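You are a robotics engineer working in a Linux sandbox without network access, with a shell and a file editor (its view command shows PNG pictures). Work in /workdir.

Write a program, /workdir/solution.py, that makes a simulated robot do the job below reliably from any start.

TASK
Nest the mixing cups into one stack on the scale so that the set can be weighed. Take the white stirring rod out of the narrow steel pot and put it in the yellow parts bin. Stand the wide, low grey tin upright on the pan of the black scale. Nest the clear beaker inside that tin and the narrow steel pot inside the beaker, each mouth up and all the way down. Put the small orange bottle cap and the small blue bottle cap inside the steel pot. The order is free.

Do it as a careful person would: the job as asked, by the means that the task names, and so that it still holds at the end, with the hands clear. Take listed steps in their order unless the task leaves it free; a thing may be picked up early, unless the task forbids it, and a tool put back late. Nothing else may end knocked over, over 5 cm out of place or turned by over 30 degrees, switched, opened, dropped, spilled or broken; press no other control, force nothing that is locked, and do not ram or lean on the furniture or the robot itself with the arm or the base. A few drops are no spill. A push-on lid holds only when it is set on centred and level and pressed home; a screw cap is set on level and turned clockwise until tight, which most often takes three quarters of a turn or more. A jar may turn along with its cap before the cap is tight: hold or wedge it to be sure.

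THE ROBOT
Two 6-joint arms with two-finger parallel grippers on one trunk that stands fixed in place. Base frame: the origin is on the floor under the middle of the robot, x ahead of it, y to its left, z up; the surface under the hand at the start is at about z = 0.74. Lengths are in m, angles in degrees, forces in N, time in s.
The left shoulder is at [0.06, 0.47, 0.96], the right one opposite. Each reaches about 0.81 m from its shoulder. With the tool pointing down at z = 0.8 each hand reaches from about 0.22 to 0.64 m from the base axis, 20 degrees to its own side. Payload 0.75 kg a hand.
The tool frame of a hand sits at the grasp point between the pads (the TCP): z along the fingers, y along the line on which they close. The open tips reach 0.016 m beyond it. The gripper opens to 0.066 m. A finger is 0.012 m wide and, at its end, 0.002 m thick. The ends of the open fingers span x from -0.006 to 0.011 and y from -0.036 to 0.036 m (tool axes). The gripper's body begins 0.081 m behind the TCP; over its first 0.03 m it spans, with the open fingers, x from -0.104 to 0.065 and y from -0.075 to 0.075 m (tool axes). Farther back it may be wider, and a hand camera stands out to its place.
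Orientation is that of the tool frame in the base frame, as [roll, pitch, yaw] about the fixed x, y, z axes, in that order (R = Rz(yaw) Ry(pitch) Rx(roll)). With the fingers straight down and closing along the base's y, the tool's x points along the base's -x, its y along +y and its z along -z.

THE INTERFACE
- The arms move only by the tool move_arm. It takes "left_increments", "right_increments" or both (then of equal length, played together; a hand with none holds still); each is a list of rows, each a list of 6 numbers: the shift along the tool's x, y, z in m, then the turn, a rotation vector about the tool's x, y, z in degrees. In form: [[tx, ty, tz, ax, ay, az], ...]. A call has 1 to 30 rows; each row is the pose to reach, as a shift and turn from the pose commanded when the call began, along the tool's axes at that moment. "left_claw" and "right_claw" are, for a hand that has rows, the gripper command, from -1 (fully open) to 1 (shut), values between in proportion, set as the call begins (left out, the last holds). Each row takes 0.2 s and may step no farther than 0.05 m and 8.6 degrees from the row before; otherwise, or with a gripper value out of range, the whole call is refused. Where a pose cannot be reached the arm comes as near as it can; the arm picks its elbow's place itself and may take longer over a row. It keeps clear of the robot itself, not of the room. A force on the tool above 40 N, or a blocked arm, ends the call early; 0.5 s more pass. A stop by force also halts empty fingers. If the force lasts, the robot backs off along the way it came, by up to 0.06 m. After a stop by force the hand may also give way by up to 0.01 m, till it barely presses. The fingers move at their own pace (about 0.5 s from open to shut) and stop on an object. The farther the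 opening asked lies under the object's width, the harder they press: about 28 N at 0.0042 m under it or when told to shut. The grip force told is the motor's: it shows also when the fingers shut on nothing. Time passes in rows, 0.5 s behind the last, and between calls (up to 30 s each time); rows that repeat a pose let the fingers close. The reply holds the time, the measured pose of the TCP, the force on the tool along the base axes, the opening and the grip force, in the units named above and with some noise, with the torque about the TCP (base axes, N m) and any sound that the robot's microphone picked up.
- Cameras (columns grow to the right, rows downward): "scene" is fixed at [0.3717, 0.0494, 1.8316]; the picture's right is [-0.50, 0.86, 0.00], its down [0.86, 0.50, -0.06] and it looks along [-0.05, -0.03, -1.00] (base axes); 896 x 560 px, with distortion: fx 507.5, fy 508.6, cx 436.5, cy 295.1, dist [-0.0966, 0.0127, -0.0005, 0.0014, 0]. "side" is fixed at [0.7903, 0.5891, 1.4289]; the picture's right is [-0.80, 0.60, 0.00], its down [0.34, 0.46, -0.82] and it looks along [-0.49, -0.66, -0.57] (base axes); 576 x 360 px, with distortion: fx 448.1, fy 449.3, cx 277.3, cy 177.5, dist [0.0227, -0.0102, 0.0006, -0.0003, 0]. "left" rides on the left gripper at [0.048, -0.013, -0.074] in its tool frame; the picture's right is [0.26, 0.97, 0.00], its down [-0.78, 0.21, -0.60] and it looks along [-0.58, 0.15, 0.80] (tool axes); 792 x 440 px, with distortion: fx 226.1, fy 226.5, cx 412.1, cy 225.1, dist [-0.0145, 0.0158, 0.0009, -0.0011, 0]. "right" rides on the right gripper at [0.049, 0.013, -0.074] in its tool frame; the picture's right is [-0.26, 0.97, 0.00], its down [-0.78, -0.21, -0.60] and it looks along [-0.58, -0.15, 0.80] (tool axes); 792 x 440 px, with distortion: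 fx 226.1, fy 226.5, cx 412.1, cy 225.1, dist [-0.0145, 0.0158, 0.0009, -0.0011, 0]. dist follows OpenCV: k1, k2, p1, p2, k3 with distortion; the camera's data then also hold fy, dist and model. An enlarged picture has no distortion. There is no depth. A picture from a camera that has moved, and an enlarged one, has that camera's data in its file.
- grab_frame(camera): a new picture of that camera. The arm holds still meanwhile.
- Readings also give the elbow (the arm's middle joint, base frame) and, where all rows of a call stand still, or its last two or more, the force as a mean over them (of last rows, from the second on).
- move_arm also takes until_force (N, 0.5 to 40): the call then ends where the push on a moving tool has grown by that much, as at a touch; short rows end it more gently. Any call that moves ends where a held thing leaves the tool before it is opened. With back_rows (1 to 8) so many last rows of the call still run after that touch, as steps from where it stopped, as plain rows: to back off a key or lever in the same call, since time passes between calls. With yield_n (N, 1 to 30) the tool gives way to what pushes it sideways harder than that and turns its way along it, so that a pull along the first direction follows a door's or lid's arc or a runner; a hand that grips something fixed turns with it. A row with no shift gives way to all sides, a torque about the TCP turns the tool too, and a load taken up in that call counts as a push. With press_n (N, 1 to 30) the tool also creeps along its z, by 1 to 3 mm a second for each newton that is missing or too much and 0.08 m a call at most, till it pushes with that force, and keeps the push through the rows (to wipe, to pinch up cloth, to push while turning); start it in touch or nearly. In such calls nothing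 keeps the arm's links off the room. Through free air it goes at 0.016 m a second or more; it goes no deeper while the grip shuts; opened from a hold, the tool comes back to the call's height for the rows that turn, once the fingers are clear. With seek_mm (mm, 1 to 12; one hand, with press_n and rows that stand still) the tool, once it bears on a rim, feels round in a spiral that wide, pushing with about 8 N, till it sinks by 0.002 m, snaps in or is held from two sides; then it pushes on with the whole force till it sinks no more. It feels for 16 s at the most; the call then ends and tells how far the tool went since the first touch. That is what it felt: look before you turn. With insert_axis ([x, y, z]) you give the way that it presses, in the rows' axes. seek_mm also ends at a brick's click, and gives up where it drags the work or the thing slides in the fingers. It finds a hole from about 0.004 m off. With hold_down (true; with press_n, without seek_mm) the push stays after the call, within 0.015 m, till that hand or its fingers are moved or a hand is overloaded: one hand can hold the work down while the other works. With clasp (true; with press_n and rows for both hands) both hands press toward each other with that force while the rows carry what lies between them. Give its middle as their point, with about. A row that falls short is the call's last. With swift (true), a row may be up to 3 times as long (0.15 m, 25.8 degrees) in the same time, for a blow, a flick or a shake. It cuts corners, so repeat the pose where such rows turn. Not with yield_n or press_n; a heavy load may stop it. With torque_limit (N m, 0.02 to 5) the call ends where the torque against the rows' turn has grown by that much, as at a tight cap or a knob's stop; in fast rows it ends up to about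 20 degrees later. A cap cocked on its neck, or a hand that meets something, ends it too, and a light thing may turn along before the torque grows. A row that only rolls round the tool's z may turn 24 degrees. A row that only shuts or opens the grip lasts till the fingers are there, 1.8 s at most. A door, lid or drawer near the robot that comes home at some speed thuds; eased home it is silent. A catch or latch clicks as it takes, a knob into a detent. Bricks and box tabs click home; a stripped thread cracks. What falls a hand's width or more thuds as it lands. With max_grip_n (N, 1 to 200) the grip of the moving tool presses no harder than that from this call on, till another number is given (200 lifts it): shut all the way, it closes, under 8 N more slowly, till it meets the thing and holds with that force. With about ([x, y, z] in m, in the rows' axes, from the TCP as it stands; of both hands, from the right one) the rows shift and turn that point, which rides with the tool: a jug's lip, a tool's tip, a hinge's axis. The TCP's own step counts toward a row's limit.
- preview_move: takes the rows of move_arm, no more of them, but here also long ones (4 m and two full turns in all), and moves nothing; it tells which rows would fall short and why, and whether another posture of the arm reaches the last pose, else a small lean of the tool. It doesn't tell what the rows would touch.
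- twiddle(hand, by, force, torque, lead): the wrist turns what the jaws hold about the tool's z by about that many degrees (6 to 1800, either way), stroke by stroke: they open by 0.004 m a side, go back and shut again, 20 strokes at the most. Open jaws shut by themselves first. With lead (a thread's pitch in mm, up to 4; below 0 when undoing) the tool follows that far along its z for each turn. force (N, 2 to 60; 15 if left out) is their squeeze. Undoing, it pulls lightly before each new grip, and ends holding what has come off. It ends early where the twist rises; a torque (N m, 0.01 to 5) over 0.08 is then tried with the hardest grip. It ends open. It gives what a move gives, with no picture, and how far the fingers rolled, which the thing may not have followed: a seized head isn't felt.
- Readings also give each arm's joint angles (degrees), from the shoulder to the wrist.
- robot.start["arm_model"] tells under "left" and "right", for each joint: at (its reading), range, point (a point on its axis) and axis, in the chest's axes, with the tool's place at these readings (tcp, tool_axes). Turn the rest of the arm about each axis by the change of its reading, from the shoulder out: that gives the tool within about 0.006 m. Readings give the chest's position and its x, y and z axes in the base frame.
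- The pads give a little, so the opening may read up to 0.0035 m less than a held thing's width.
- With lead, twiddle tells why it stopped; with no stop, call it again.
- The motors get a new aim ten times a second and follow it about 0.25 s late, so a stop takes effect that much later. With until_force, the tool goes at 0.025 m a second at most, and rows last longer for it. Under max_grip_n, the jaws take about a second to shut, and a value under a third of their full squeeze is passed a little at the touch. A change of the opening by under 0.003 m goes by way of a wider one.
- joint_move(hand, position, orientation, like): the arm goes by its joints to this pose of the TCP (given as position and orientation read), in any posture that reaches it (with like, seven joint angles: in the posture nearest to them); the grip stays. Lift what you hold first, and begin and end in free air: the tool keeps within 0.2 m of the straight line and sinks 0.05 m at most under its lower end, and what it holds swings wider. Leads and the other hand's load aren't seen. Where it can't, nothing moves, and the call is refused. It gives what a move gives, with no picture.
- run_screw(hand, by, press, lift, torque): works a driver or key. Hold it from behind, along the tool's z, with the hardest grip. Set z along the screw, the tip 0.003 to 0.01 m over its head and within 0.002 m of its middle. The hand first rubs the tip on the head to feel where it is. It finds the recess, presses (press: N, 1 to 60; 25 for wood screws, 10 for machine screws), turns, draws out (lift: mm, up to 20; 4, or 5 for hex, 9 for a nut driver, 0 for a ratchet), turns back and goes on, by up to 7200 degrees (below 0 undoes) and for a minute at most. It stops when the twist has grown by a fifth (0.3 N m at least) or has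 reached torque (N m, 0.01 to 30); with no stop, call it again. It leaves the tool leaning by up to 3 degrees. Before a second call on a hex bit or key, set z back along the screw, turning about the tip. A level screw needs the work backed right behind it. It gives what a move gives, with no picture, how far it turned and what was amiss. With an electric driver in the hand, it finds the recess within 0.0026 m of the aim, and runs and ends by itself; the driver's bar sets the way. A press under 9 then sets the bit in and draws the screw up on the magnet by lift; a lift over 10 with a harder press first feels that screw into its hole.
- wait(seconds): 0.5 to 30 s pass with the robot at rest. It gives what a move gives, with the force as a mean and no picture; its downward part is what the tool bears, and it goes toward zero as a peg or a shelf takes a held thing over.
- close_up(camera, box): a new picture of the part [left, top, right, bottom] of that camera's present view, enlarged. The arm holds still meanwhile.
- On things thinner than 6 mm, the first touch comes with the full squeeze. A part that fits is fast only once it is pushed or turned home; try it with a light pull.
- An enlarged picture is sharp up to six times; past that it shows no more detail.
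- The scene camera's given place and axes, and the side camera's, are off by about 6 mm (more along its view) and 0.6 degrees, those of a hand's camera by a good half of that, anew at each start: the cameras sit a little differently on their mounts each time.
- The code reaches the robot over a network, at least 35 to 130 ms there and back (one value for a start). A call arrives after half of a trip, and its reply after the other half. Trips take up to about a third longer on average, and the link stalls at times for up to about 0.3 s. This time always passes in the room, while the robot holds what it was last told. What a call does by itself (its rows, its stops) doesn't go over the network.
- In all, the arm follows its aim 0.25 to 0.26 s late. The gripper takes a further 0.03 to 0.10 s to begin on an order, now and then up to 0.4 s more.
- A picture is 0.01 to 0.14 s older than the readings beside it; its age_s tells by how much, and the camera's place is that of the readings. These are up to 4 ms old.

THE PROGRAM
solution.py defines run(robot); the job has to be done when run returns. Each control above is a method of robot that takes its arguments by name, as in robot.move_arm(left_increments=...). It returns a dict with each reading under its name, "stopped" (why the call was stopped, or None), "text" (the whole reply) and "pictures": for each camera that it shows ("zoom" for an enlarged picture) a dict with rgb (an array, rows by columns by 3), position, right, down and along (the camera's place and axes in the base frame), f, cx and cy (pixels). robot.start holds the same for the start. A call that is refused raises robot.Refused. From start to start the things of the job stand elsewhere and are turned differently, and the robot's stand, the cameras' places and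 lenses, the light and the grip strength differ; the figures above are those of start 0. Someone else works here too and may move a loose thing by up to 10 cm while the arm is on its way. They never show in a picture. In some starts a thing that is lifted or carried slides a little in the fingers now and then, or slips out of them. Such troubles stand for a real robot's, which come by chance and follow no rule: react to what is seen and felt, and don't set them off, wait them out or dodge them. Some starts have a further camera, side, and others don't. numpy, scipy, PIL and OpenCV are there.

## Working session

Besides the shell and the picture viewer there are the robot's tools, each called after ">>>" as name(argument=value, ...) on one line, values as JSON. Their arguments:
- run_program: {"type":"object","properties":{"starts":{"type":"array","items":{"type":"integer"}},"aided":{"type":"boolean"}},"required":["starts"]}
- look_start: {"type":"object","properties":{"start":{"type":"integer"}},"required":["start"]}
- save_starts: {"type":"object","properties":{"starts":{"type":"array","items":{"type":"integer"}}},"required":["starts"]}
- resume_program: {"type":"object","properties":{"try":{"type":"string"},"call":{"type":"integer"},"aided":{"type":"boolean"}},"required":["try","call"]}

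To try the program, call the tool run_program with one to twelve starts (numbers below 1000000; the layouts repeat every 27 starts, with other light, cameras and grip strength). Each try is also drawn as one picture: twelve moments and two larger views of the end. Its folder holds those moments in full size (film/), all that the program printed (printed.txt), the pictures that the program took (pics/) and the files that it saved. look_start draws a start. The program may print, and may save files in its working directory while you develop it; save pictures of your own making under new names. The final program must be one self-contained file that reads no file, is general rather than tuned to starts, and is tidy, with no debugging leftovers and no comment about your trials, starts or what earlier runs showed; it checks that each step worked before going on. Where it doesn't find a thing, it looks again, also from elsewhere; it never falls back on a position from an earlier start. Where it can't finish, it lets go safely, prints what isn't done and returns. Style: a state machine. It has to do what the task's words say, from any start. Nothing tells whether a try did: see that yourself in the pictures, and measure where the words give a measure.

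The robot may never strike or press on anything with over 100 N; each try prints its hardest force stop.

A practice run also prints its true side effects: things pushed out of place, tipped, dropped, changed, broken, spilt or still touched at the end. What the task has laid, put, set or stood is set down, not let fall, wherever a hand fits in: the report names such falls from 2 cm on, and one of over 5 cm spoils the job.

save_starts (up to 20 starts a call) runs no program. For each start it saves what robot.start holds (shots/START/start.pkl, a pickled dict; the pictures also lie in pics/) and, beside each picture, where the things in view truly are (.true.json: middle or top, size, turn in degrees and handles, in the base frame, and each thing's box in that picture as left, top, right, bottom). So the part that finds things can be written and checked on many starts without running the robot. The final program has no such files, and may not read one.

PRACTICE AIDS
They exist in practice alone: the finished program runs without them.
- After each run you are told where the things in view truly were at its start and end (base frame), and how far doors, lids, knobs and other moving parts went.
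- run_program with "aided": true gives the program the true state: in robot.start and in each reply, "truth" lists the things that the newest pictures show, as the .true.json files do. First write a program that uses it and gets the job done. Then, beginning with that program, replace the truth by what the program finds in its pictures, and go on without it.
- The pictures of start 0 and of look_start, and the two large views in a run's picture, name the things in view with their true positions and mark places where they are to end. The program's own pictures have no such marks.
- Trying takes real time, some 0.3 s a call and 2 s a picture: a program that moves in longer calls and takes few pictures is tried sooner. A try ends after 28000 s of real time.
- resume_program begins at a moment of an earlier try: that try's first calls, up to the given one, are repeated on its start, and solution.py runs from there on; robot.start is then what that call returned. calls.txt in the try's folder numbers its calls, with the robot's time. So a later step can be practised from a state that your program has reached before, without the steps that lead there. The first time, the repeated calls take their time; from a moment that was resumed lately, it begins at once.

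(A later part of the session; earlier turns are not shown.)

```bash
cd /workdir; cat job.py
```

```text
from plan import *

State = Enum("State", "SURVEY PLAN APPROACH GRASP CARRY ALIGN LOWER RELEASE PRESS RECOVER FINISH")
PARKS = ((0.27, 0.39, 1.08), (0.2, 0.6, 1.12))
LOOKOUT = (0.3, 0.2, 1.06)
SPREAD = 0.044  # the opening at which both fingers bear on the inside of the pot's rim
HOME = HEIGHT["pot"] - FLOOR_DEPTH["beaker"]  # the pot's rim over the beaker's when it is all the way down


class Setback(Exception):
    """A step did not work."""


class Job:
    """The state machine. Each state does its step, checks it and names the next state."""

    def __init__(self, robot):
        self.link = Link(robot)
        self.hands = [Hand(self.link, "left"), Hand(self.link, "right")]
        self.bench = Bench()
        self.planner = Planner(self.bench, self.hands)
        self.biases = {hand: [] for hand in self.hands}
        self.transfer = self.hand = self.load = None
        self.trail, self.setbacks, self.searches = [], 0, Counter()

    def run(self):
        for hand in self.hands:
            self.park(hand)
            hand.calibrate()
        state = State.SURVEY
        while state is not State.FINISH:
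            try:
                state = getattr(self, state.name.lower())()
            except (Setback, Blocked, self.link.robot.Refused) as trouble:
                print(f"{state.name.lower()}: {trouble}")
                self.setbacks += 1
                state = State.RECOVER if self.setbacks < 30 else State.FINISH
        self.finish()

    # Looking

    def fixed_camera(self, name):
        def look(points=None):
            view = self.link.picture(name, None if points is None else self.link.lens[name].project(points))
            for hand in self.hands:
                for hull in hand.hulls():
                    view.hide(hull)
            return view
        return look

    def other_cameras(self):
        """Further views of the bench: with the arms elsewhere, from the side, and from each hand."""
        for hand in self.hands:
            self.park(hand, PARKS[1])
        yield self.fixed_camera("scene")
        if "side" in self.link.lens:
            yield self.fixed_camera("side")
        for hand in self.hands:
            self.park(hand)
            self.park(hand, LOOKOUT)
            yield hand.look
            self.park(hand)

    def held_pose(self):
        return Pose(self.hand.tip + self.hand.axes @ self.load.centre, self.hand.axes @ self.load.axes)

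    def hold(self, pose):
        self.load = Pose(self.hand.axes.T @ (pose.centre - self.hand.tip), self.hand.axes.T @ pose.axes)

    def sight(self, name, shift, lean=0.0, shape=None, needed=True):
        """Find a standing thing with the working hand's camera and set the hand right by it."""
        known, shape = self.bench.at[name], shape or SHAPES[name]
        view = self.hand.look(self.bench.around(shape, known, min(shift, 0.02) + 0.004))
        if self.load:
            view.hide(self.held_pose().points(SHAPES[self.transfer.name].corners), 8)
        found = locate(view, shape, known, [shift, shift, 0.7 * shift if needed else 0.002], lean)
        if found.support > 0.5 and found.seen > 0.15:
            self.hand.anchor(view, found, known)
        elif needed or found.seen > 0.4:
            raise Setback(f"the {name} is not where it was seen")
        return view

    def sight_beaker(self):
        """Set the hand right by the tin, and find the beaker's place in it."""
        view = self.sight("tin", 0.018, 6)
        found = locate(view, SHAPES["beaker"], self.bench.at["beaker"], [0.008, 0.008, 0.003])
        if found.support < 0.45:
            raise Setback("the beaker is not where it was seen")
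        self.bench.at["beaker"] = Pose(found.centre)
        return view

    def gauge_pot(self, tilt):
        """Go and see how far the pot's rim stands over the beaker's."""
        self.hand.move(*self.transfer.look_pose(tilt))
        view, rim = self.sight_beaker(), self.bench.at["beaker"].centre
        found = best_of(locate(view, SHAPES["pot"], Pose(rim + up * UP), [0.0015, 0.0015, 0.01]) for up in (-0.005, 0.015))
        if found.support < 0.45:
            raise Setback("the pot is not to be made out in the beaker")
        return found.centre[2] - rim[2]

    def check_grip(self):
        low, high = self.transfer.grip.widths
        if not low < self.hand.opening < high:
            raise Setback(f"the {self.transfer.name} is not held as it should be")

    def measure_load(self):
        """See how the vessel hangs in the fingers now."""
        self.check_grip()
        name, guess = self.transfer.name, self.held_pose()
        if name in VESSELS:
            view = self.hand.look(self.bench.around(SHAPES[name], guess, 0.015))
            found = locate(view, SHAPES[name], guess, [0.005] * 3, 7)
            if found.support < 0.7:
                found = best_of([found, locate(view, SHAPES[name], guess, [0.012] * 3, 18)])
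            if found.support < 0.45:
                raise Setback(f"the {name} is not to be made out in the fingers")
            self.hold(found)

    # Moving

    def park(self, hand, place=PARKS[0]):
        """Rise clear of the things and go where the cameras see the bench."""
        place = np.array(place) * [1, 1 if hand.name == "left" else -1, 1] + hand.bias
        hand.travel([(ceiling(hand, *hand.goal), hand.goal[1]), (place, hand.posture(place, 0))], 0.04)

    def upright_at(self, top):
        """The tool's pose that holds the load upright with its top at a place."""
        tip = top
        for _ in range(3):
            axes = self.transfer.attitude(tip)
            axes = swing(axes @ self.hand.skew @ self.load.axis, UP) @ axes
            tip = top - axes @ self.hand.skew @ self.load.centre
        return tip, axes

    def route(self, goal):
        """Stops that carry the load to a pose as low as it clears the other things."""
        hand, name = self.hand, self.transfer.name
        corners = SHAPES[name].corners
        hull = np.vstack([corners, corners + 0.5 * (corners.mean(0) - corners) * UP])
        rigid = np.vstack([gripper_points(hand.opening), self.load.points(hull)])
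        ignored = [name] + [other for other in self.bench.at if self.bench.is_in(other, name)]
        start, parts = hand.goal, np.linspace(0, 1, 24)
        for level in start[0][2] + np.arange(0, 0.16, 0.005):
            ends = [np.r_[tip[:2], level] for tip, _ in (start, goal)]
            way = [ends[0] + part * (ends[1] - ends[0]) for part in parts]
            if all(self.bench.clearance(tip + rigid @ self.transfer.attitude(tip).T, ignored) > 0.013 for tip in way):
                break
        return [(ends[0], start[1]), (ends[1], goal[1]), goal]

    def carry_through(self, stops):
        self.trail += [(tip - self.hand.bias, axes) for tip, axes in stops]
        self.hand.travel(stops, 0.025)
        self.check_grip()

    def touch_down(self, gap):
        """Sink until the load bears on what lies about `gap` under it."""
        for depth in (gap + 0.005, 0.005, 0.005, 0.005):
            if self.hand.sink(depth) > 0.003:
                return
        raise Setback(f"nothing bears the {self.transfer.name}")

    def let_go(self):
        self.hand.grip(self.transfer.grip.release)
        self.load = None
        self.hand.move(self.hand.tip + 0.04 * UP, pace=0.012)

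    # States

    def survey(self):
        self.bench.survey(self.fixed_camera("scene"), afresh=True)
        self.searches.update(self.bench.missing())
        if any(self.searches[name] < 4 for name in self.bench.missing()):
            for camera in self.other_cameras():
                self.bench.survey(camera, afresh=False)
                if not self.bench.missing():
                    break
            for hand in self.hands:
                self.park(hand)
        return State.PLAN

    def plan(self):
        for hand in self.hands:
            seen = self.biases[hand] or sum(self.biases.values(), [])
            hand.rebase(np.median(seen, 0) if seen else np.zeros(3))
        self.transfer = self.planner.next() if self.setbacks < 24 else None
        if not self.transfer:
            return State.FINISH
        self.hand = self.transfer.hand
        return State.PRESS if isinstance(self.transfer, Push) else State.APPROACH

    def approach(self):
        hand, transfer = self.hand, self.transfer
        hand.grip(transfer.grip.opening)
        tip, axes = transfer.look_pose()
        hand.travel([(ceiling(hand, tip, axes), axes), (tip, axes)], 0.04)
        mark = "pot" if transfer.name == "rod" and transfer.leans else transfer.name
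        self.sight(mark, 0.025 if self.biases[hand] else 0.035, 7 if mark in VESSELS else 0)
        self.biases[hand].append(hand.bias)
        hand.move(*transfer.near_pose(), within=0.002)
        if mark == transfer.name:
            self.sight(mark, 0.008, 3 if mark in VESSELS else 0)
        return State.GRASP

    def grasp(self):
        hand, transfer = self.hand, self.transfer
        hand.move(*transfer.pick_pose(), pace=0.01, within=0.0015)
        self.hold(transfer.source)
        self.trail = [(hand.goal[0] - hand.bias, hand.goal[1])]
        hand.grip(0)
        self.check_grip()
        if transfer.name == "rod":
            self.carry_through([transfer.lifted_pose()])
        else:
            self.carry_through([(hand.goal[0] + 0.016 * UP, hand.goal[1])])
            self.measure_load()
            if angle_between(self.held_pose().axis, UP) > 12:
                raise Setback(f"the {transfer.name} hangs askew")
        return State.CARRY

    def carry(self):
        hand, transfer = self.hand, self.transfer
        if transfer.name == "rod":
            over = transfer.lay_pose(0.155)
            self.carry_through([(np.r_[hand.goal[0][:2], max(hand.goal[0][2], over[0][2] + 0.04)], hand.goal[1]),
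                                (over[0] + 0.04 * UP, over[1]), over])
        else:
            self.carry_through(self.route(transfer.pose(transfer.beside())))
        return State.ALIGN

    def align(self):
        bench, hand, transfer = self.bench, self.hand, self.transfer
        if transfer.host in ("scale", "bin"):
            if bench.has_moved(self.fixed_camera("scene")(), transfer.host):
                raise Setback(f"the {transfer.host} is not where it was seen")
        self.measure_load()
        if transfer.host in VESSELS:
            self.sight_host()
        return State.LOWER

    def sight_host(self):
        """Measure the host from beside it, then follow it while the load moves over its mouth."""
        bench, hand, transfer = self.bench, self.hand, self.transfer
        mark, shape = transfer.host, None
        if bench.is_in(transfer.host, "tin"):
            self.sight_beaker()
            transfer.target = self.planner.target(transfer.name)
            mark, shape = "tin", Pair(SHAPES["tin"], SHAPES["beaker"], bench.at["beaker"].centre - bench.at["tin"].centre)
        else:
            self.sight(mark, 0.018, 6)
        for station, shift in zip(transfer.stations(), (0.008, 0.004)):
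            self.carry_through([self.upright_at(station)])
            self.measure_load()
            self.sight(mark, shift, 0, shape, needed=False)

    def lower(self):
        hand, transfer = self.hand, self.transfer
        if transfer.name == "rod":
            hand.move(*transfer.lay_pose(0.008), pace=0.02)
            hand.sink(0.008)
        elif transfer.host in VESSELS:
            self.enter_mouth()
            depth = self.held_pose().centre[2] - transfer.target[2]
            if transfer.name in CAPS:
                hand.sink(depth)
            elif hand.sink(depth - 0.008) > 0.006:
                raise Setback(f"the {transfer.name} sticks in the {transfer.host}")
            else:
                self.touch_down(0.008)
        else:
            hand.move(*self.upright_at(transfer.hover()), pace=0.015, within=0.003)
            self.touch_down(HOVER)
        self.check_grip()
        return State.RELEASE

    def enter_mouth(self):
        """Bring the load's foot into the host's mouth; where it meets the rim, lift it and try a little aside."""
        hand, transfer = self.hand, self.transfer
        out, across = about_up(hand.heading(transfer.target)).T[:2] * 0.003
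        for aside in (0 * out, out, -out, across, -across, 2 * out, -2 * out, out + across, out - across, across - out, -out - across):
            tip, axes = self.upright_at(transfer.hover() + aside)
            hand.move(tip, axes, pace=0.01, within=0.001)
            if hand.sink(HOVER + 0.01) < 0.005:
                return
            hand.move(tip + 0.004 * UP, axes, pace=0.01)
            self.measure_load()
        raise Setback(f"the {transfer.name} does not go into the {transfer.host}")

    def release(self):
        bench, hand, transfer = self.bench, self.hand, self.transfer
        self.let_go()
        if transfer.name != "rod":
            bench.at[transfer.name] = Pose(transfer.target)
        if transfer.name in CAPS and transfer.host:
            view = hand.look()
            bench.peer_into_pot(view, bench_white(view), transfer.name)
        elif transfer.name in VESSELS:
            self.sight(transfer.name, 0.008, 3)
        self.park(hand)
        self.transfer = None
        return State.SURVEY

    def press(self):
        """The pot is a close fit in the beaker and slides home only under a light, steady push."""
        hand, push = self.hand, self.transfer
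        hand.grip(SPREAD)
        tip, axes = push.look_pose(push.tilt)
        hand.travel([(ceiling(hand, tip, axes), axes), (tip, axes)], 0.04)
        proud = self.gauge_pot(push.tilt)
        if proud > -0.002:
            self.press_in_middle(proud)
        hand.grip(0)
        lift = 0.0
        for _ in range(5):
            if self.gauge_pot(push.corner_tilt) > 0.001:
                raise Setback("the pot still stands over the beaker")
            miss = self.press_in_corner(lift)
            if abs(miss) < 0.005:
                break
            lift -= math.copysign(0.002, miss)
        else:
            raise Setback("the fingers do not bear on the pot")
        if self.gauge_pot(push.corner_tilt) > HOME + 0.004:
            raise Setback("the pot is not all the way down")
        self.bench.seated, self.transfer = True, None
        self.park(hand)
        return State.SURVEY

    def press_in_middle(self, proud):
        """Spread fingers bear inside the pot's rim until their flanks meet the beaker's."""
        hand, push = self.hand, self.transfer
        hand.move(*push.pose(0.002, proud + 0.005, push.tilt), pace=0.015, within=0.0015)
        hand.bear_down(0.026, self.bench.at["beaker"].centre[2] - 0.024)
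        hand.grip(0.03)
        hand.move(hand.tip + 0.03 * UP, pace=0.015)

    def press_in_corner(self, lift):
        """Shut fingers bear on the pot's rim against the beaker's wall. Tells how far over home they stopped."""
        hand, push = self.hand, self.transfer
        home = self.bench.at["beaker"].centre[2] + HOME
        hand.move(*push.pose(0.016, 0.008, push.corner_tilt), pace=0.015)
        hand.move(*push.pose(0.018, lift - 0.0045, push.corner_tilt), pace=0.01, within=0.001)
        hand.move(*push.pose(0.0285, lift - 0.0045, push.corner_tilt), pace=0.004)
        miss = hand.bear_down(0.022, home - 0.007) - home
        hand.move(*push.pose(0.016, 0.015, push.corner_tilt), pace=0.01)
        return miss

    def recover(self):
        """Put down what is still held and get out of the way."""
        if self.transfer:
            self.planner.failures[self.transfer.key] += 1
        if self.load:
            self.put_back()
            self.let_go()
        self.transfer = None
        for hand in self.hands:
            self.park(hand)
        return State.SURVEY

    def put_back(self):
        """Take the load back the way it came and down until it is borne; each failed call leaves less to try."""
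        hand, trail = self.hand, self.trail
        self.trail = None if not trail else []
        if trail is None or hand.opening < self.transfer.grip.widths[0]:
            return
        if trail:
            stops = [(tip + hand.bias, axes) for tip, axes in reversed(trail)]
            hand.travel([(np.r_[hand.tip[:2], max(hand.tip[2], stops[0][0][2])], hand.goal[1])] + stops[:-1]
                        + [(stops[-1][0] + 0.01 * UP, stops[-1][1])], 0.02)
        for _ in range(2 if trail else 30):
            if hand.sink(0.007) > 0.003:
                break

    def finish(self):
        undone = [f"the {name} is not in or on the {host}" for name, host in HOST.items() if not self.bench.is_done(name)]
        print("Not done: " + "; ".join(undone) + "." if undone else "Done: the cups are nested on the scale.")


def run(robot):
    Job(robot).run()
```

```bash
cd /workdir; cat kin.py; cat dev.py
```

```text
from vis import *
class Chain:
    """Kinematics of one arm, from the robot's own description of it."""

    def __init__(self, model, chest):
        used = [i for i, (low, high) in enumerate(model["range"]) if high > low]
        self.used = used
        self.rest = np.radians(model["at"])[used]
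        self.limits = np.radians(model["range"])[used]
        self.points = np.array(model["point"])[used] + chest
        self.axes = unit(np.array(model["axis"])[used])
        self.tcp = np.array(model["tcp"]) + chest
        u, _, v = np.linalg.svd(np.array(model["tool_axes"]).T)
        self.tool = u @ v
        self.shoulder = self.points[1]

    def forward(self, joints):
        """The TCP's place and axes, the Jacobian there and the joints' places."""
        rotation, shift, points, axes = np.eye(3), np.zeros(3), [], []
        for point, axis, spin in zip(self.points, self.axes, turn(self.axes * (joints - self.rest)[:, None])):
            points.append(rotation @ point + shift)
            axes.append(rotation @ axis)
            shift = shift + rotation @ (point - spin @ point)
            rotation = rotation @ spin
        place = rotation @ self.tcp + shift
        return place, rotation @ self.tool, np.c_[np.cross(axes, place - np.array(points)), axes].T, np.array(points)

    def outward(self, joints):
        """The level direction in which the arm reaches."""
        return turn(self.axes[0] * (joints[0] - self.rest[0])) @ unit(np.cross(self.axes[1], UP))

    def inverse(self, place, axes, joints):
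        """Joint angles for a pose, from a guess nearby, and what is left of the way.

        A straight wrist leaves the forearm's roll open; it is then kept small.
        """
        unroll = np.diag([0, 0, 0, 3e-5, 0, 0])
        for _ in range(60):
            at, turned, jacobian, _ = self.forward(joints)
            miss = np.r_[place - at, 0.2 * rotvec_of(axes @ turned.T)]
            jacobian[3:] *= 0.2
            step = np.linalg.solve(jacobian.T @ jacobian + unroll + 3e-5 * np.eye(6), jacobian.T @ miss - unroll @ joints)
            if np.abs(step).max() < 2e-5:
                break
            joints = np.clip(joints + step * min(1, 0.4 / np.abs(step).max()), *self.limits.T)
        return joints, float(np.linalg.norm(miss))


TIP = np.array([0.0025, 0.0, 0.016])
FULL_OPENING = 0.066
STRETCH = 0.578
# The gripper's rail, motor and camera: their x and y spans and how far behind the fingertips they begin.
BODY = [((-0.036, 0.036), (-0.075, 0.075), 0.097), ((-0.104, -0.03), (-0.028, 0.028), 0.097),
        ((0.035, 0.066), (-0.03, 0.03), 0.082)]


def pointing(heading, tilt, roll=0.0):
    """Tool axes: fingers down, swung out by `tilt` degrees toward `heading`, then rolled about themselves."""
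    return (about_up(heading) @ turn([0, -math.radians(tilt), 0]) @ np.diag([-1.0, 1, -1])
            @ about_up(math.radians(roll)))


class Blocked(Exception):
    """A move was stopped or fell short."""


class Hand:
    """One arm with its camera. Places are those of the point between the fingertips, in the scene's frame."""

    def __init__(self, link, name):
        self.link, self.name = link, name
        start = link.robot.start
        self.chain = Chain(start["arm_model"][name], np.array(start["chest position"]))
        self.mount = self.read_axes.T @ View(start["pictures"][name]).axes
        self.eye_to_tip = np.array([-0.0455, 0.0125 if name == "left" else -0.0125, 0.092])
        self.bias, self.skew = np.zeros(3), np.eye(3)
        self.drift, self.way = np.zeros(6), np.zeros(6)
        self.aim = self.joints() + self.softness(self.joints())[0]
        self.goal = self.tip, self.read_axes

    def value(self, key):
        return self.link.reading[f"{self.name}_{key}"]

    @property
    def read_axes(self):
        return Rotation.from_euler("xyz", self.value("orientation"), degrees=True).as_matrix()

    @property
    def axes(self):
        return self.read_axes @ self.skew

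    @property
    def tip(self):
        return np.array(self.value("position")) + self.read_axes @ TIP + self.bias

    @property
    def opening(self):
        return self.value("width")

    def joints(self):
        """The joints' angles, made finer with the reading of the tool's pose."""
        joints = np.radians(self.value("joint angles"))[self.chain.used]
        return self.chain.inverse(np.array(self.value("position")), self.read_axes, joints)[0]

    def hulls(self):
        """Convex pieces that together cover the arm and its gripper."""
        _, _, _, points = self.chain.forward(self.joints())
        bones = [points[1], points[2], points[4], self.tip - self.bias - 0.11 * self.read_axes[:, 2]]
        cube = box_corners(*[(-0.04, 0.04)] * 3) + self.bias
        parts = [box_corners(xs, ys, (-back, -back - 0.045)) for xs, ys, back in BODY] + finger_hulls(self.opening)
        return ([np.vstack([a + cube, b + cube]) for a, b in zip(bones, bones[1:])]
                + [self.tip + part @ self.read_axes.T for part in parts])

    def stretch(self, place, axes):
        """How far the wrist is from the shoulder at a pose."""
        return np.linalg.norm(place - self.bias - axes @ (TIP + [0, 0, 0.2]) - self.chain.shoulder)

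    def heading(self, place):
        away = np.asarray(place) - self.bias - self.chain.shoulder
        return math.atan2(away[1], away[0])

    def posture(self, place, tilt, roll=0.0):
        """Tool axes that lie in the arm's own plane."""
        return pointing(self.heading(place), tilt, roll)

    def solve(self, place, axes, guess):
        return self.chain.inverse(place - self.bias - axes @ TIP, axes, guess)

    def path(self, place, joints, stops, pace):
        """Joint angles row by row along straight lines through the stops; the tool turns along with the arm."""
        axes, rows = self.goal[1], []
        axes = about_up(self.heading(place) - self.heading(self.goal[0])) @ axes
        for end, end_axes in stops:
            first, last = about_up(-self.heading(place)) @ axes, about_up(-self.heading(end)) @ end_axes
            spin = rotvec_of(last @ first.T)
            total = np.degrees(np.linalg.norm(spin) + abs(self.heading(end) - self.heading(place)))
            count = max(1, math.ceil(max(np.linalg.norm(end - place) / pace, total / 6)))
            for part in np.arange(1, count + 1) / count:
                at = place + part * (end - place)
                joints, miss = self.solve(at, about_up(self.heading(at)) @ turn(part * spin) @ first, joints)
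                if miss > 0.006:
                    raise Blocked(f"the {self.name} arm does not reach {np.round(at, 3)}")
                rows.append(joints)
            place, axes = end, end_axes
        return rows

    def softness(self, joints):
        """How far each joint sags under the arm's weight, and how far its friction holds it back."""
        at, _, _, points = self.chain.forward(joints)
        elbow, wrist, tcp = (np.array([points[2], points[4], at]) - self.chain.shoulder) @ self.chain.outward(joints)
        load = 0.4 * elbow + 0.8 * wrist + 0.6 * tcp
        return (np.radians([0, -2.0 * load, 0, 0, -2.5 * (tcp - wrist), 0]),
                np.radians([0.12, 0.33 + load, 0.4, 0, 0.2, 0]))

    def travel(self, stops, pace, touching=False):
        """Move through the stops, leading each joint by its sag and its friction."""
        before, aims, aim = self.joints(), [], self.aim
        start = self.goal[0] if touching else self.tip
        last = self.solve(*self.goal, before)[0] if touching else before
        for joints in self.path(start, last, stops, pace):
            sag, play = self.softness(joints)
            going = np.abs(joints - last) > math.radians(0.04)
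            self.way = np.where(going, np.sign(joints - last), self.way)
            aim = np.where(going | (play == 0), joints + sag + self.drift + self.way * play, aim)
            last = np.where(going, joints, last)
            aims.append(aim)
        self.goal = stops[-1]
        while aims:
            self.ensure(self.send(aims))
        self.ensure("fell short" if np.linalg.norm(self.tip - self.goal[0]) > 0.035 else None)
        if not touching:
            now = self.joints()
            sag, play = self.softness(now)
            lead = self.aim - now - sag
            went = (now - before) * self.way > math.radians(0.12)
            self.drift = np.where(went, lead - self.way * play, np.clip(self.drift, lead - play, lead + play)) * (play > 0)

    def ensure(self, stopped):
        """After a stop, start afresh from where the arm is."""
        if stopped:
            self.goal, self.aim = (self.tip, self.read_axes), self.joints()
            self.way, self.drift = np.zeros(6), np.zeros(6)
            raise Blocked(f"the {self.name} arm stopped: {stopped}")

    @staticmethod
    def row(start, place, axes):
        """The shift and turn, along the tool's own axes, from one pose of the TCP to another."""
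        return np.r_[start[1].T @ (place - start[0]), np.degrees(rotvec_of(start[1].T @ axes))]

    def send(self, aims):
        """Play as many aims as one call takes and remove them from the list. Tells why the call stopped, if it did."""
        start, rows, last = self.chain.forward(self.aim), [], np.zeros(6)
        while aims and len(rows) < 26:
            self.aim = aims.pop(0)
            row = self.row(start, *self.chain.forward(self.aim)[:2])
            count = math.ceil(max(np.linalg.norm((row - last)[:3]) / 0.048, np.linalg.norm((row - last)[3:]) / 8.3, 0.1))
            rows += [(last + (row - last) * (k + 1) / count).tolist() for k in range(count)]
            last = row
        rows += rows[-1:] * min(2, 30 - len(rows))
        return self.link.call("move_arm", **{f"{self.name}_increments": rows})["stopped"]

    def move(self, place, axes=None, pace=0.03, within=None, rounds=4):
        """Go to a pose; with `within`, correct until the reading is that near."""
        place, axes = np.array(place, float), self.goal[1] if axes is None else axes
        for _ in range(rounds):
            self.travel([(place, axes)], pace)
            if within is None or np.linalg.norm(self.tip - place) < within:
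                break

    def sink(self, depth):
        """Go straight down, gently and yielding to what is in the way. Tells how far the hand stayed behind."""
        self.travel([(self.goal[0] - depth * UP, self.goal[1])], 0.005, touching=True)
        return self.tip[2] - self.goal[0][2]

    def nudge(self, shift):
        """Shift the aim alone: in touch, that changes the push without a jerk."""
        place, axes, _, _ = self.chain.forward(self.aim)
        self.goal = self.goal[0] + shift, self.goal[1]
        self.ensure(self.send([self.chain.inverse(place + shift, axes, self.aim)[0]]))

    def bear_down(self, lead, lowest):
        """Push straight down, aiming `lead` under the tips, until they sink no more or pass a level; then ease off."""
        spot, levels = self.tip, []
        while self.tip[2] > lowest and len(levels) < 60 and (len(levels) < 5 or levels[-5] - levels[-1] > 0.0005):
            lacking = lead - (self.tip[2] - self.goal[0][2])
            self.nudge(np.r_[0.6 * (spot - self.tip)[:2], -min(lacking, 0.004)])
            if lacking < 0.004:
                self.link.call("wait", seconds=8)
                levels.append(self.tip[2])
        level = self.tip[2]
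        self.nudge(self.tip - self.goal[0])
        return level

    def grip(self, opening):
        claw = float(np.clip(1 - 2 * opening / FULL_OPENING, -1, 1))
        self.link.call("move_arm", **{f"{self.name}_increments": [[0.0] * 6] * 2, f"{self.name}_claw": claw})

    def clears_robot(self, place, axes):
        """Whether the arm can take a pose without meeting the robot's own body."""
        row = self.row(self.chain.forward(self.aim), place - self.bias - axes @ TIP, axes)
        return "robot's body" not in self.link.call("preview_move", **{f"{self.name}_increments": [row.tolist()]})["text"]

    def aim_camera(self, view):
        view.axes = self.axes @ self.mount
        view.place = self.tip - self.axes @ self.eye_to_tip
        return view

    def look(self, points=None, masked=True):
        """A picture from the hand's camera, enlarged to some points of space if they are given."""
        lens = self.aim_camera(self.link.lens[self.name])
        view = self.aim_camera(self.link.picture(self.name, None if points is None else lens.project(points)))
        for hull in finger_hulls(self.opening) if masked else ():
            view.hide(self.tip + hull @ self.axes.T)
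        return view

    def calibrate(self):
        """Measure where the open fingers are in the hand's own camera."""
        around = np.array([[x, y, z] for x, z in ((0.015, 0.005), (-0.03, -0.03)) for y in (-0.045, 0.045)])
        view = self.look(self.tip + around @ self.axes.T, masked=False)
        found = locate(view, finger_wire(self.opening), Pose(self.tip, self.axes), [0.012] * 3)
        if found.support > 0.35:
            self.eye_to_tip = self.axes.T @ (found.centre - view.place)

    def anchor(self, view, found, known):
        """Correct the hand's place and lean so that a thing is seen at its known pose."""
        level, centre = swing(found.axis, known.axis), known.centre
        shift = centre - self.tip - level @ (found.centre - self.tip)
        self.skew = self.read_axes.T @ level @ self.axes
        self.rebase(self.bias + shift)
        self.aim_camera(view)

    def rebase(self, bias):
        self.goal, self.bias = (self.goal[0] + bias - self.bias, self.goal[1]), bias


class Link:
    """The robot, with its latest reading."""

    def __init__(self, robot):
        self.robot, self.reading = robot, robot.start
        self.lens = {name: View(picture) for name, picture in robot.start["pictures"].items()}

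    def call(self, name, **arguments):
        reply = getattr(self.robot, name)(**arguments)
        if "left_position" in reply:
            self.reading = reply
        return reply

    def picture(self, camera, pixels=None):
        """A new picture, enlarged to the box around some pixels if they are given."""
        if pixels is None:
            return View(self.call("grab_frame", camera=camera)["pictures"][camera])
        size = np.array([self.lens[camera].width, self.lens[camera].height])
        low, high = np.clip(pixels.min(0), 0, size - 60), np.clip(pixels.max(0), 60, size)
        box = [int(v) for v in (*low, *np.maximum(high, low + 60))]
        return View(self.call("close_up", camera=camera, box=box)["pictures"]["zoom"])
# ---- development hooks (not part of the final program)
import pickle, time, traceback, sys as _sys
np.set_printoptions(suppress=True, precision=1, linewidth=220)
_log = open('log.txt', 'w'); _D = dict(n=0, job=None, truth={}, pic=0, calls=0)
def note(*a): print(*a, file=_log, flush=True)
_names = {id(v): k for k, v in SHAPES.items()}
_call0 = Link.call
def _call(self, name, **a):
    r = _call0(self, name, **a); _D['calls'] += 1
    if r.get('pictures'): _D['pic'] = _D['calls']
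    for t in r.get('truth') or []:
        _D['truth'][t['name'] + ('' if t['name'] != 'lid' else str([x for x in r['truth'] if x['name'] == 'lid'].index(t)))] = dict(t, call=_D['calls'])
    if name == 'preview_move' and 'body' in r['text']: note('  pv #%d' % _D['calls'], r['text'][:150])
    if name == 'move_arm':
        t = r['text']
        if r['stopped'] or 'short' in t or 'sound' in t or 'heard' in t:
            note('  !! #%d' % _D['calls'], r['stopped'], '|', ' '.join(x for x in t.split('\n') if not x.startswith(('left_', 'right_', 'chest', 't:')))[:300])
    return r
Link.call = _call
_locate0 = locate
def locate(view, shape, prior, shift, lean=0.0, yaw=0.0):
    f = _locate0(view, shape, prior, shift, lean, yaw); _D['n'] += 1
    who = _sys._getframe(1).f_code.co_name; nm = _names.get(id(shape), type(shape).__name__)
    note('   L%03d #%d %s %s off %s lean %s sup %.2f seen %.2f' % (_D['n'], _D['pic'], who, nm, (f.centre - prior.centre) * 1000, np.degrees((f.axis - prior.axis)[:2]), f.support, f.seen))
    im = (255 * (view.rgb / 255.) ** .75).astype(np.uint8)
    cv2.drawContours(im, cv2.findContours(view.hidden, cv2.RETR_LIST, cv2.CHAIN_APPROX_NONE)[0], -1, (0, 120, 255), 1)
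    u = outline(view, shape, f)[1]
    for q in u[view.shows(u)]: cv2.circle(im, tuple((q * 16).round().astype(int)), 20, (255, 0, 0), -1, cv2.LINE_AA, 4)
    cv2.imwrite('L%03d.jpg' % _D['n'], im[..., ::-1])
    d = {k: x for k, x in view.__dict__.items() if k not in ('_cache', 'rgb', 'hidden')}
    pickle.dump(dict(view=d, rgb=cv2.imencode('.png', view.rgb)[1], hidden=cv2.imencode('.png', view.hidden)[1], name=nm, who=who, offset=getattr(shape, 'offset', None),
                     prior=(prior.centre, prior.axes), found=(f.centre, f.axes), args=(shift, lean, yaw)), open('L%03d.pkl' % _D['n'], 'wb'))
    return f
_TR = {'tin': 'scrap tin', 'beaker': 'lab beaker', 'pot': 'stirrer pot', 'rod': 'stirring rod', 'scale': 'bench scale pan', 'bin': 'repair kit bin'}
def _true(n):
    t = _D['truth'].get(_TR.get(n))
    if not t: return None
    c = np.array(t.get('centre') or t['top'], float)
    if n == 'beaker': a = math.radians(t['yaw']); c[:2] += .002 * np.array([math.cos(a), math.sin(a)])
    return c, t.get('tilt'), t.get('foot_top_z')
_sink0 = Hand.sink
def _sink(self, depth):
    j = _D['job']; t = j.transfer; s = ''
    if t and j.load and _D['truth'] and t.host and _true(t.name) and _true(t.host):
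        _call(j.link, 'grab_frame', camera=self.name)
        p = j.held_pose(); a, b = _true(t.name), _true(t.host)
        s = 'EST mid %s TRUE mid %s tilt %s z %s' % ((p.centre - p.axis * HEIGHT[t.name] / 2 - j.bench.at[t.host].centre)[:2] * 1000, (a[0] - b[0])[:2] * 1000, a[1], a[2]) + ' EST foot z %.4f' % (p.centre[2] - HEIGHT[t.name])
    before = self.tip; lag = _sink0(self, depth)
    note('   sink #%d %.1f lag %.1f side %s F %s w %.4f' % (_D['calls'], depth * 1000, lag * 1000, (self.tip - before)[:2] * 1000, self.value('ft_force'), self.opening), s)
    return lag
Hand.sink = _sink
_bd0 = Hand.bear_down
def _bd(self, lead, lowest):
    j = _D['job']; rim = j.bench.at['beaker'].centre; z = []; n0 = Hand.nudge; a = self.tip
    def nud(s, shift): z.append('%.1f' % ((s.tip[2] - rim[2]) * 1000)); _D['side'] = (s.tip - a)[:2] * 1000; _D['F'] = s.value('ft_force'); return n0(s, shift)
    Hand.nudge = nud
    try: r = _bd0(self, lead, lowest)
    finally: Hand.nudge = n0; note('   bear #%d from %s z' % (_D['calls'], (a - rim) * 1000), ' '.join(z), 'side', _D['side'], 'F', _D['F'])
    return r
Hand.bear_down = _bd
_gp0 = Job.gauge_pot
def _gp(self, tilt):
    r = _gp0(self, tilt); a, b = _true('pot'), _true('beaker')
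    note('   gauge %.1f' % (r * 1000), 'TRUE %.0f' % ((a[0][2] + .04 - b[0][2] - .048) * 1000) if a and b else '')
    return r
Job.gauge_pot = _gp
_cp0 = coloured_part
def coloured_part(view, name, white, pose, radius):
    r = _cp0(view, name, white, pose, radius)
    if radius > 0.02:
        note('   peer #%d %s %.2f' % (_D['pic'], name, r))
    return r
def run(robot):
    if 'arm_model' in robot.start:
        pickle.dump(robot.start, open('start.pkl', 'wb')); return Job(robot).run()
    folder, *extra = open('/workdir/resume.txt').read().split('\n')
    st = dict(pickle.load(open('/workdir/runs/%s/start.pkl' % folder, 'rb')))
    class R:
        start = st
        def __getattr__(s, n): return getattr(robot, n)
    job = Job(R()); job.link.reading = robot.wait(seconds=0.5)
    for h in job.hands: h.aim = h.joints() + h.softness(h.joints())[0]; h.goal = h.tip, h.read_axes
    exec('\n'.join(extra), dict(globals(), job=job)); job.run()
def _wrap(name):
    f = getattr(Job, name)
    def g(self):
        _D['job'] = self; h = self.hand
        note('%s #%d t=%.0f' % (name.upper(), _D['calls'], self.link.reading['t']), *(('w %.4f' % h.opening, 'tip', h.tip * 1000, 'bias', h.bias * 1000, 'skew', np.degrees(rotvec_of(h.skew))) if self.transfer else ()))
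        try: r = f(self)
        except Exception as e:
            note('  XX', type(e).__name__, e)
            if not isinstance(e, (Setback, Blocked)): note(traceback.format_exc())
            raise
        if name == 'survey': note('  AT', ' '.join('%s %s' % (k, np.round(p.centre * 1000)) for k, p in self.bench.at.items()), 'missing', self.bench.missing())
        if name == 'plan' and self.transfer:
            t = self.transfer; note('  ==>', t.key, 'host', getattr(t, 'host', None), 'tilt %.0f cost %.1f' % (t.tilt, t.cost()), getattr(t, 'target', 0) * 1000)
        if name in ('grasp', 'align'): note('  load', self.load.centre * 1000, 'lean', np.degrees(self.held_pose().axis[:2]), 'w', h.opening)
        return r
    setattr(Job, name, g)
for _s in State:
    if _s is not State.FINISH: _wrap(_s.name.lower())
```

```bash
cd /workdir; cat things.py
```

```text
from kin import *
BENCH = 0.74
AREA = np.array([[0.19, -0.52], [0.68, 0.44]])
WARMTH = (0.5, 0.2, -0.7)
VESSELS = ("tin", "beaker", "pot")
CAPS = ("blue cap", "orange cap")
HOST = {"rod": "bin", "tin": "scale", "beaker": "tin", "blue cap": "pot", "orange cap": "pot", "pot": "beaker"}


def scale_wire():
    """The scale's top and its display, from the middle of its pan."""
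    parts = []
    for quarter, (x, y) in enumerate([(0.074, 0.067), (-0.11, 0.067), (-0.11, -0.067), (0.074, -0.067)]):
        parts.append(arc(0.018, 0, quarter * np.pi / 2, (quarter + 1) * np.pi / 2, 4) + [x, y, 0, 0, 0, 0, 0])
    parts += [segment((-0.11, y, 0), (0.074, y, 0), 22) for y in (-0.085, 0.085)]
    parts += [segment((x, -0.067, 0), (x, 0.067, 0), 16) for x in (-0.128, 0.092)]
    parts += [segment((x, -0.03, 0), (x, 0.03, 0), 8) for x in (-0.118, -0.092)]
    parts += [segment((-0.118, y, 0), (-0.092, y, 0), 4) for y in (-0.03, 0.03)]
    return Wire(parts, 0.085)


SHAPES = {
    "scale": scale_wire(),
    "bin": Block(np.vstack([box_corners((-0.116, 0.116), (-0.075, 0.075), [0]),
                            box_corners((-0.112, 0.112), (-0.069, 0.069), [-0.125])]), 0.1, WARMTH),
    "rod": Block(box_corners((-0.079, 0.079), (-0.006, 0.006), (-0.0025, 0.0025)), 0.03),
    "tin": Cylinder([(0.0445, -0.001), (0.0425, 0)], (0.044, 0.041), 0.06, 0.7),
    "beaker": Cylinder([(0.0355, -0.001), (0.0337, -0.001)], (0.0343, 0.034), 0.095, 0.2),
    "pot": Cylinder([(0.0315, 0), (0.0285, 0)], (0.031, 0.031), 0.08, 0.7),
    **{cap: Cylinder([(0.018, -0.0005)], (0.018, 0.018), 0.016, 1.0, WARMTH) for cap in CAPS},
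}
HEIGHT = {"scale": 0.018, "bin": 0.125, "rod": 0.0025, **{name: SHAPES[name].height for name in VESSELS + CAPS}}
FLOOR_DEPTH = {"scale": 0.0, "bin": 0.121, "tin": 0.056, "beaker": 0.091, "pot": 0.076}
ROD_LEAN = math.radians(30)


def level_grid(low, high, step, z):
    x, y = np.meshgrid(np.arange(low[0], high[0], step), np.arange(low[1], high[1], step), indexing="ij")
    return np.stack([x, y, np.full_like(x, z)], -1)


def bench_white(view):
    """The colour of the bare bench in a picture."""
    pixels = view.project(level_grid((0.3, -0.4), (0.65, 0.4), 0.005, BENCH))
    colours = view.sample(view.rgb, pixels)[view.shows(pixels)].astype(float)
    colours = colours[np.ptp(colours, axis=1) <= np.percentile(np.ptp(colours, axis=1), 80)]
    return np.median(colours[colours.sum(1) >= np.percentile(colours.sum(1), 40)], 0)


def colour_mask(view, name, white):
    """Where a picture has the colour of the bin or of a cap."""
    red, green, blue = cv2.split(cv2.GaussianBlur(np.float32(view.rgb / white), (0, 0), 0.8))
    warmth = (red - blue) / (red + green + blue + 0.15)
    hue = (green - blue) / np.where(np.abs(red - blue) > 1e-3, red - blue, 1e-3)
    if name == "blue cap":
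        return warmth < -0.07
    return (warmth > 0.1) & (hue > 0.35) & ((hue > 0.655) if name == "bin" else (hue < 0.67))


def blobs(view, mask, z):
    """The patches of a mask that lie over the work area, largest first: their places on a level and their areas."""
    _, _, stats, middles = cv2.connectedComponentsWithStats(np.uint8(mask & (view.hidden == 0)))
    found = []
    for index in 1 + np.argsort(-stats[1:, cv2.CC_STAT_AREA])[:60]:
        place = view.on_level(middles[index], z)
        if (AREA[0] < place[:2]).all() and (place[:2] < AREA[1]).all() and view.depth(place) > 0:
            found.append((place, stats[index, cv2.CC_STAT_AREA] * view.pixel_size(place) ** 2))
    return found


def candidates(view, shape, z, attitudes, count, low=AREA[0], high=AREA[1]):
    """The likeliest poses of a shape whose origin lies on a level, by a coarse sweep over part of the bench."""
    step = shape.size / 12
    shrink = 2 ** int(np.clip(round(math.log2(step / abs(view.pixel_size(np.r_[(low + high) / 2, z])))), 0, 3))
    tile = level_grid((-0.08, -0.08), (0.08, 0.08), step, 0).reshape(-1, 3)
    places, scores, turned = [], [], []
    for middle in level_grid(low + 0.08, high + 0.07, 0.16, z).reshape(-1, 3):
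        for axes in attitudes if view.depth(middle) > 0.05 else ():
            score = sweep(view, shape, Pose(middle, axes), np.c_[tile, 0 * tile], shrink)
            best = best_apart(tile, score, 3, 0.4 * shape.size)
            places += list(middle + tile[best])
            scores += list(score[best])
            turned += [axes] * len(best)
    facing = np.array([axes[:, 0] + axes[:, 2] for axes in turned]) * 0.4 * shape.size
    return [Pose(places[i], turned[i])
            for i in best_apart(np.c_[places, facing], np.array(scores), count, 0.5 * shape.size)]


def best_of(poses):
    return max(poses, key=lambda pose: pose.score, default=None)


def whiteness(view, white, points):
    """How bright a picture is at some points of space, as a share of the bench's brightness."""
    return (view.sample(view.rgb, view.project(points)) / white).min(-1)


def leaning_rod(pot, azimuth):
    """The pose of the rod as it rests across the pot; its x axis points to its upper end."""
    axes = about_up(azimuth) @ turn([0, ROD_LEAN - np.pi / 2, 0]) @ turn([np.pi / 2, 0, 0])
    return Pose(pot.centre + about_up(azimuth) @ [0.019, 0, -0.004], axes)


def lying_stripes(view, z, count):
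    """The likeliest poses of the rod lying on a level: bright stripes of its width and length."""
    step, middle = 0.002, np.r_[AREA.mean(0), z]
    grid = level_grid((-0.52, -0.52), (0.52, 0.52), step, 0)
    tone = np.log(view.rgb[..., 2] + np.float32(8))
    found = []
    for angle in np.radians(np.arange(0, 180, 3)):
        places = middle + grid @ about_up(angle).T
        pixels = view.project(places)
        strip = cv2.blur(view.sample(tone, pixels), (2, 9))
        ridge = strip - np.maximum(np.roll(strip, 5, 1), np.roll(strip, -5, 1))
        ridge *= view.shows(pixels) & ((AREA[0] < places[..., :2]) & (places[..., :2] < AREA[1])).all(-1)
        ridge = np.clip(ridge, -0.05, 0.25)
        body = np.sort([np.roll(ridge, k, 0) for k in range(-32, 33, 8)], 0)[:5].mean(0)
        body -= np.maximum(np.maximum(np.roll(ridge, 48, 0), np.roll(ridge, -48, 0)), 0)
        best = np.unravel_index(body.argmax(), body.shape)
        found.append(Pose(places[best], about_up(angle)))
        found[-1].score = body[best]
    return [found[i] for i in best_apart(np.array([pose.centre for pose in found]),
                                         np.array([pose.score for pose in found]), count, 0.03)]


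class Bench:
    """What is known of the things: a pose for each one that was last seen, in the scene camera's frame."""

    def __init__(self):
        self.at = {}
        self.potted = set()
        self.seated = False
        self.ground = np.empty((0, 2), np.float32)

    def local(self, name, points):
        return (points - self.at[name].centre) @ self.at[name].axes

    def beyond(self, name, points):
        """How far points lie outside the ground plan of a thing."""
        shape, local = SHAPES[name], self.local(name, points)[..., :2]
        if isinstance(shape, Cylinder):
            return np.linalg.norm(local, axis=-1) - shape.radius
        out = np.maximum(shape.corners[:, :2].min(0) - local, local - shape.corners[:, :2].max(0))
        return np.linalg.norm(np.maximum(out, 0), axis=-1) + np.minimum(out.max(-1), 0)

    def clearance(self, points, ignored):
        """The least distance from some points to the things; below zero inside one."""
        least = 1.0
        for name, pose in self.at.items():
            if name in ignored:
                continue
            if name == "rod":
                local = self.local(name, points)
                gaps = np.hypot(np.maximum(np.abs(local[:, 0]) - 0.08, 0), np.linalg.norm(local[:, 1:], axis=1)) - 0.006
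            else:
                side, above = self.beyond(name, points), points[:, 2] - pose.centre[2]
                gaps = np.hypot(np.maximum(side, 0), np.maximum(above, 0)) + np.minimum(np.maximum(side, above), 0)
            least = min(least, gaps.min())
        return least

    def outside(self, points):
        """How far points lie outside the part of the bench that the things have stood on."""
        sides = np.roll(self.ground, -1, 0) - self.ground
        normals = unit(np.c_[sides[:, 1], -sides[:, 0]])
        return ((points[..., None, :2] - self.ground) * normals).sum(-1).max(-1)

    def carrier(self, name, place):
        """The innermost thing that a thing at this place stands on or in, if any."""
        order = ("scale", "bin") + VESSELS
        under = [other for other in order[:order.index(name) if name in order else None]
                 if other in self.at and self.beyond(other, place) < -0.005]
        return under[-1] if under else None

    def rest_height(self, name, place):
        """The height of a thing's origin when it rests at this place."""
        under = self.carrier(name, place)
        return HEIGHT[name] + (self.at[under].centre[2] - FLOOR_DEPTH[under] if under else BENCH)

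    def settle(self, view, name, pose):
        """Keep a found pose, slid along the line of sight to where the thing can rest."""
        pixel = view.project(pose.centre)
        place = view.on_level(pixel, BENCH + HEIGHT[name])
        self.at[name] = Pose(view.on_level(pixel, self.rest_height(name, place)), pose.axes)
        plan = np.float32(self.at[name].points(SHAPES[name].corners)[:, :2])
        self.ground = cv2.convexHull(np.vstack([self.ground, plan]))[:, 0]

    def is_in(self, name, host):
        return name in self.at and host in self.at and self.carrier(name, self.at[name].centre) == host

    def is_done(self, name):
        if not self.is_in(name, HOST[name]):
            return False
        if name == "tin":
            return np.abs(self.local("scale", self.at[name].centre)[:2]).max() < 0.028
        return name != "pot" or self.seated

    def mouth(self, name):
        """The height of a thing's top, or of the top of the vessel around it if that is higher."""
        around = self.carrier(name, self.at[name].centre)
        return max(self.at[other].centre[2] for other in (name, around) if other)

    def missing(self):
        return [name for name in SHAPES if name not in self.at]

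    @staticmethod
    def around(shape, pose, margin):
        """Points that frame a thing for an enlarged picture."""
        corners = pose.points(shape.corners)
        return np.vstack([corners + margin * step for step in np.vstack([np.eye(3), -np.eye(3)])])

    def confirm(self, view, name):
        """Look for the scale or the bin near its known pose."""
        found = locate(view, SHAPES[name], self.at[name], [0.02, 0.02, 0.005], yaw=6)
        if found.support > 0.55 and found.seen > 0.25:
            self.settle(view, name, found)
            return True
        return False

    def has_moved(self, view, name):
        """Whether what a picture shows of the scale or the bin belies its known pose."""
        known = self.at[name]
        found = locate(view, SHAPES[name], known, [0.02, 0.02, 0.005], yaw=6)
        shift = view.on_level(view.project(found.centre), known.centre[2]) - known.centre
        return found.seen > 0.1 and (found.support < 0.45 or np.linalg.norm(shift) > 0.012)

    def survey(self, camera, afresh):
        """Find things with a camera, which gives a picture, enlarged to some points if asked.

        With `afresh` every known place is doubted; otherwise only the missing things are looked for.
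        """
        view = camera()
        white = bench_white(view)
        before = dict(self.at) if afresh else {}
        for name, find in (("scale", self.find_scale), ("bin", self.find_bin)):
            if name in before and not self.confirm(view, name):
                del self.at[name]
            if name not in self.at:
                find(view, white)
        for name in VESSELS + CAPS + ("rod",) if afresh else ():
            self.at.pop(name, None)
        self.find_vessels(camera, view, before)
        for name in CAPS:
            if name not in self.at:
                self.find_cap(camera, view, white, name)
        for find in (self.find_rod_in_bin, self.find_rod_in_pot, self.find_lying_rod):
            if "rod" not in self.at:
                find(camera, view, white)
        self.seated = self.seated and (self.is_in("pot", "beaker") or "pot" not in self.at or "beaker" not in self.at)

    def find_scale(self, view, _):
        shape, turns = SHAPES["scale"], [about_up(angle) for angle in np.radians(np.arange(-40, 41, 8))]
        found = best_of(locate(view, shape, pose, [0.008, 0.008, 0.008], yaw=6)
                        for pose in candidates(view, shape, BENCH + HEIGHT["scale"], turns, 3))
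        if found.support > 0.55 and found.seen > 0.5:
            self.settle(view, "scale", found)

    def find_bin(self, view, white):
        shape, turns = SHAPES["bin"], [about_up(angle) for angle in np.radians(np.arange(0, 180, 8))]
        top = BENCH + HEIGHT["bin"]
        found = best_of(locate(view, shape, pose, [0.01, 0.01, 0.004], yaw=6)
                        for place, area in blobs(view, colour_mask(view, "bin", white), top - 0.05)[:1] if area > 0.008
                        for pose in candidates(view, shape, top, turns, 2, place[:2] - 0.08, place[:2] + 0.07))
        if found and found.support > 0.5:
            self.settle(view, "bin", found)

    def fit_upright(self, view, name, place):
        """The best fit of an upright thing that is seen near a place."""
        pixel = view.project(place)
        guess = Pose(view.on_level(pixel, self.rest_height(name, place)))
        return locate(view, SHAPES[name], guess, [0.012, 0.012, 0.02])

    def find_vessels(self, camera, view, before):
        """Each one where it was, then anywhere on the bench, then inside the next wider one."""
        def try_at(place, names, least):
            zoom = camera(self.around(SHAPES["tin"], Pose(place), 0.025))
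            fits = {name: self.fit_upright(zoom, name, place) for name in names}
            name = max(fits, key=lambda key: fits[key].score)
            if fits[name].score > least:
                self.settle(zoom, name, fits[name])

        def lacking():
            return [name for name in VESSELS if name not in self.at]

        for name in lacking():
            if name in before:
                try_at(before[name].centre, [name], 0.55)
        tried = []
        for name in lacking():
            for guess in candidates(view, SHAPES[name], BENCH + HEIGHT[name], [np.eye(3)], 6) if name in lacking() else ():
                taken = any(self.beyond(other, guess.centre) < 0 for other in VESSELS if other in self.at)
                if name in lacking() and not taken and all(np.linalg.norm(guess.centre[:2] - p) > 0.008 for p in tried):
                    tried.append(guess.centre[:2])
                    try_at(guess.centre, lacking(), 0.6)
        for name in lacking():
            for host in reversed(VESSELS[:VESSELS.index(name)]):
                if host in self.at and name not in self.at:
                    try_at(self.at[host].centre, [name], 0.7)

    def find_cap(self, camera, view, white, name):
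        """In the open, or else in the pot, where it need be seen only once."""
        patches = blobs(view, colour_mask(view, name, white), BENCH + HEIGHT[name])
        sized = sorted((abs(math.log(area / 0.0011)), index) for index, (_, area) in enumerate(patches))
        for place in [patches[index][0] for misfit, index in sized[:3] if misfit < 1.2]:
            if self.carrier(name, place) != "pot":
                zoom = camera(self.around(SHAPES[name], Pose(place), 0.025))
                found = self.fit_upright(zoom, name, place)
                if found.support > 0.55 and coloured_part(zoom, name, white, found, 0.015) > 0.7:
                    self.potted.discard(name)
                    return self.settle(zoom, name, found)
        if "pot" in self.at and name not in self.potted:
            self.peer_into_pot(camera(self.around(SHAPES["pot"], self.at["pot"], 0.01)), white, name)
        if "pot" in self.at and name in self.potted:
            self.put_on_floor(name, "pot")

    def peer_into_pot(self, view, white, name):
        if coloured_part(view, name, white, self.at["pot"], 0.025) > 0.05:
            self.potted.add(name)

    def put_on_floor(self, name, host):
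        self.at[name] = Pose(self.at[host].centre - (FLOOR_DEPTH[host] - HEIGHT[name]) * UP, self.at[host].axes)

    def find_rod_in_bin(self, camera, _, white):
        """A long pale streak on the yellow floor."""
        if "bin" in self.at:
            zoom, inside = camera(self.around(SHAPES["bin"], self.at["bin"], 0)), self.at["bin"]
            floor = inside.points(level_grid((-0.105, -0.062), (0.105, 0.062), 0.001, -FLOOR_DEPTH["bin"]))
            pixels = zoom.project(floor)
            shown = zoom.shows(pixels) & (self.beyond("bin", zoom.on_level(pixels, inside.centre[2])) < -0.012)
            red, _, blue = cv2.split(cv2.blur(np.float32(zoom.sample(zoom.rgb, pixels) / white), (2, 2)))
            paleness = (blue + 0.02) / (red + 0.02)
            pale = shown & (paleness > np.median(paleness[shown]) + 0.2) if shown.any() else shown
            for streak in cv2.findContours(np.uint8(pale), cv2.RETR_EXTERNAL, cv2.CHAIN_APPROX_NONE)[0]:
                width, length = sorted(cv2.minAreaRect(streak)[1])
                if length > 50 and 2 < width < 20:
                    self.put_on_floor("rod", "bin")

    def find_rod_in_pot(self, camera, _, white):
        """Leaning across the pot with its white end up."""
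        shape = SHAPES["rod"]
        if "pot" in self.at:
            zoom = camera(self.around(SHAPES["pot"], self.at["pot"], 0.05))
            rests = [leaning_rod(self.at["pot"], azimuth) for azimuth in np.radians(np.arange(0, 360, 3))]
            fits = [refine(zoom, shape, rest, rest, np.repeat([0.002, 0.03], 3), [3, 2.5, 2, 1.5, 1.5]) for rest in rests]
            end = segment((0.066, 0, 0), (0.079, 0, 0), 6)[:, :3]
            found = best_of(fit for fit in fits if whiteness(zoom, white, fit.points(end)).max() > 1.0)
            if found and found.score > 0.45:
                self.at["rod"] = found

    def find_lying_rod(self, camera, view, white):
        """Flat or on its edge: a white bar that is paler than what lies beside it and beyond both its ends."""
        shape = SHAPES["rod"]
        for guess in lying_stripes(view, BENCH + 0.008, 6):
            zoom = camera(self.around(shape, guess, 0.025))
            found = best_of(locate(zoom, shape, Pose(guess.centre, guess.axes @ turn([roll, 0, 0])), [0.012, 0.012, 0.015], yaw=4)
                            for roll in (0, np.pi / 2))
            found = Pose(found.centre, guess.axes @ swing([1, 0, 0], guess.axes.T @ found.axes[:, 0])) if found.support > 0.5 else None
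            lines = [((-0.07, 0), (0.07, 0)), ((0.087, 0), (0.1, 0)), ((-0.087, 0), (-0.1, 0)),
                     ((-0.07, 0.012), (0.07, 0.012)), ((-0.07, -0.012), (0.07, -0.012))]
            if found:
                on, *off = [np.median(whiteness(zoom, white, found.points(segment((*a, 0), (*b, 0), 20)[:, :3]))) for a, b in lines]
                if on > max(0.9, 1.05 * max(off)):
                    return self.settle(zoom, "rod", found)


def coloured_part(view, name, white, pose, radius):
    """The share of a disc about a pose that has the colour of a thing."""
    disc = np.vstack([arc(radius * part, 0, 0, 2 * np.pi, int(40 * part))[:, :3] for part in (0.2, 0.4, 0.6, 0.8, 1)])
    pixels = view.project(pose.points(disc))
    shown = view.shows(pixels)
    return view.sample(np.float32(colour_mask(view, name, white)), pixels)[shown].sum() / max(shown.sum(), 1)
```

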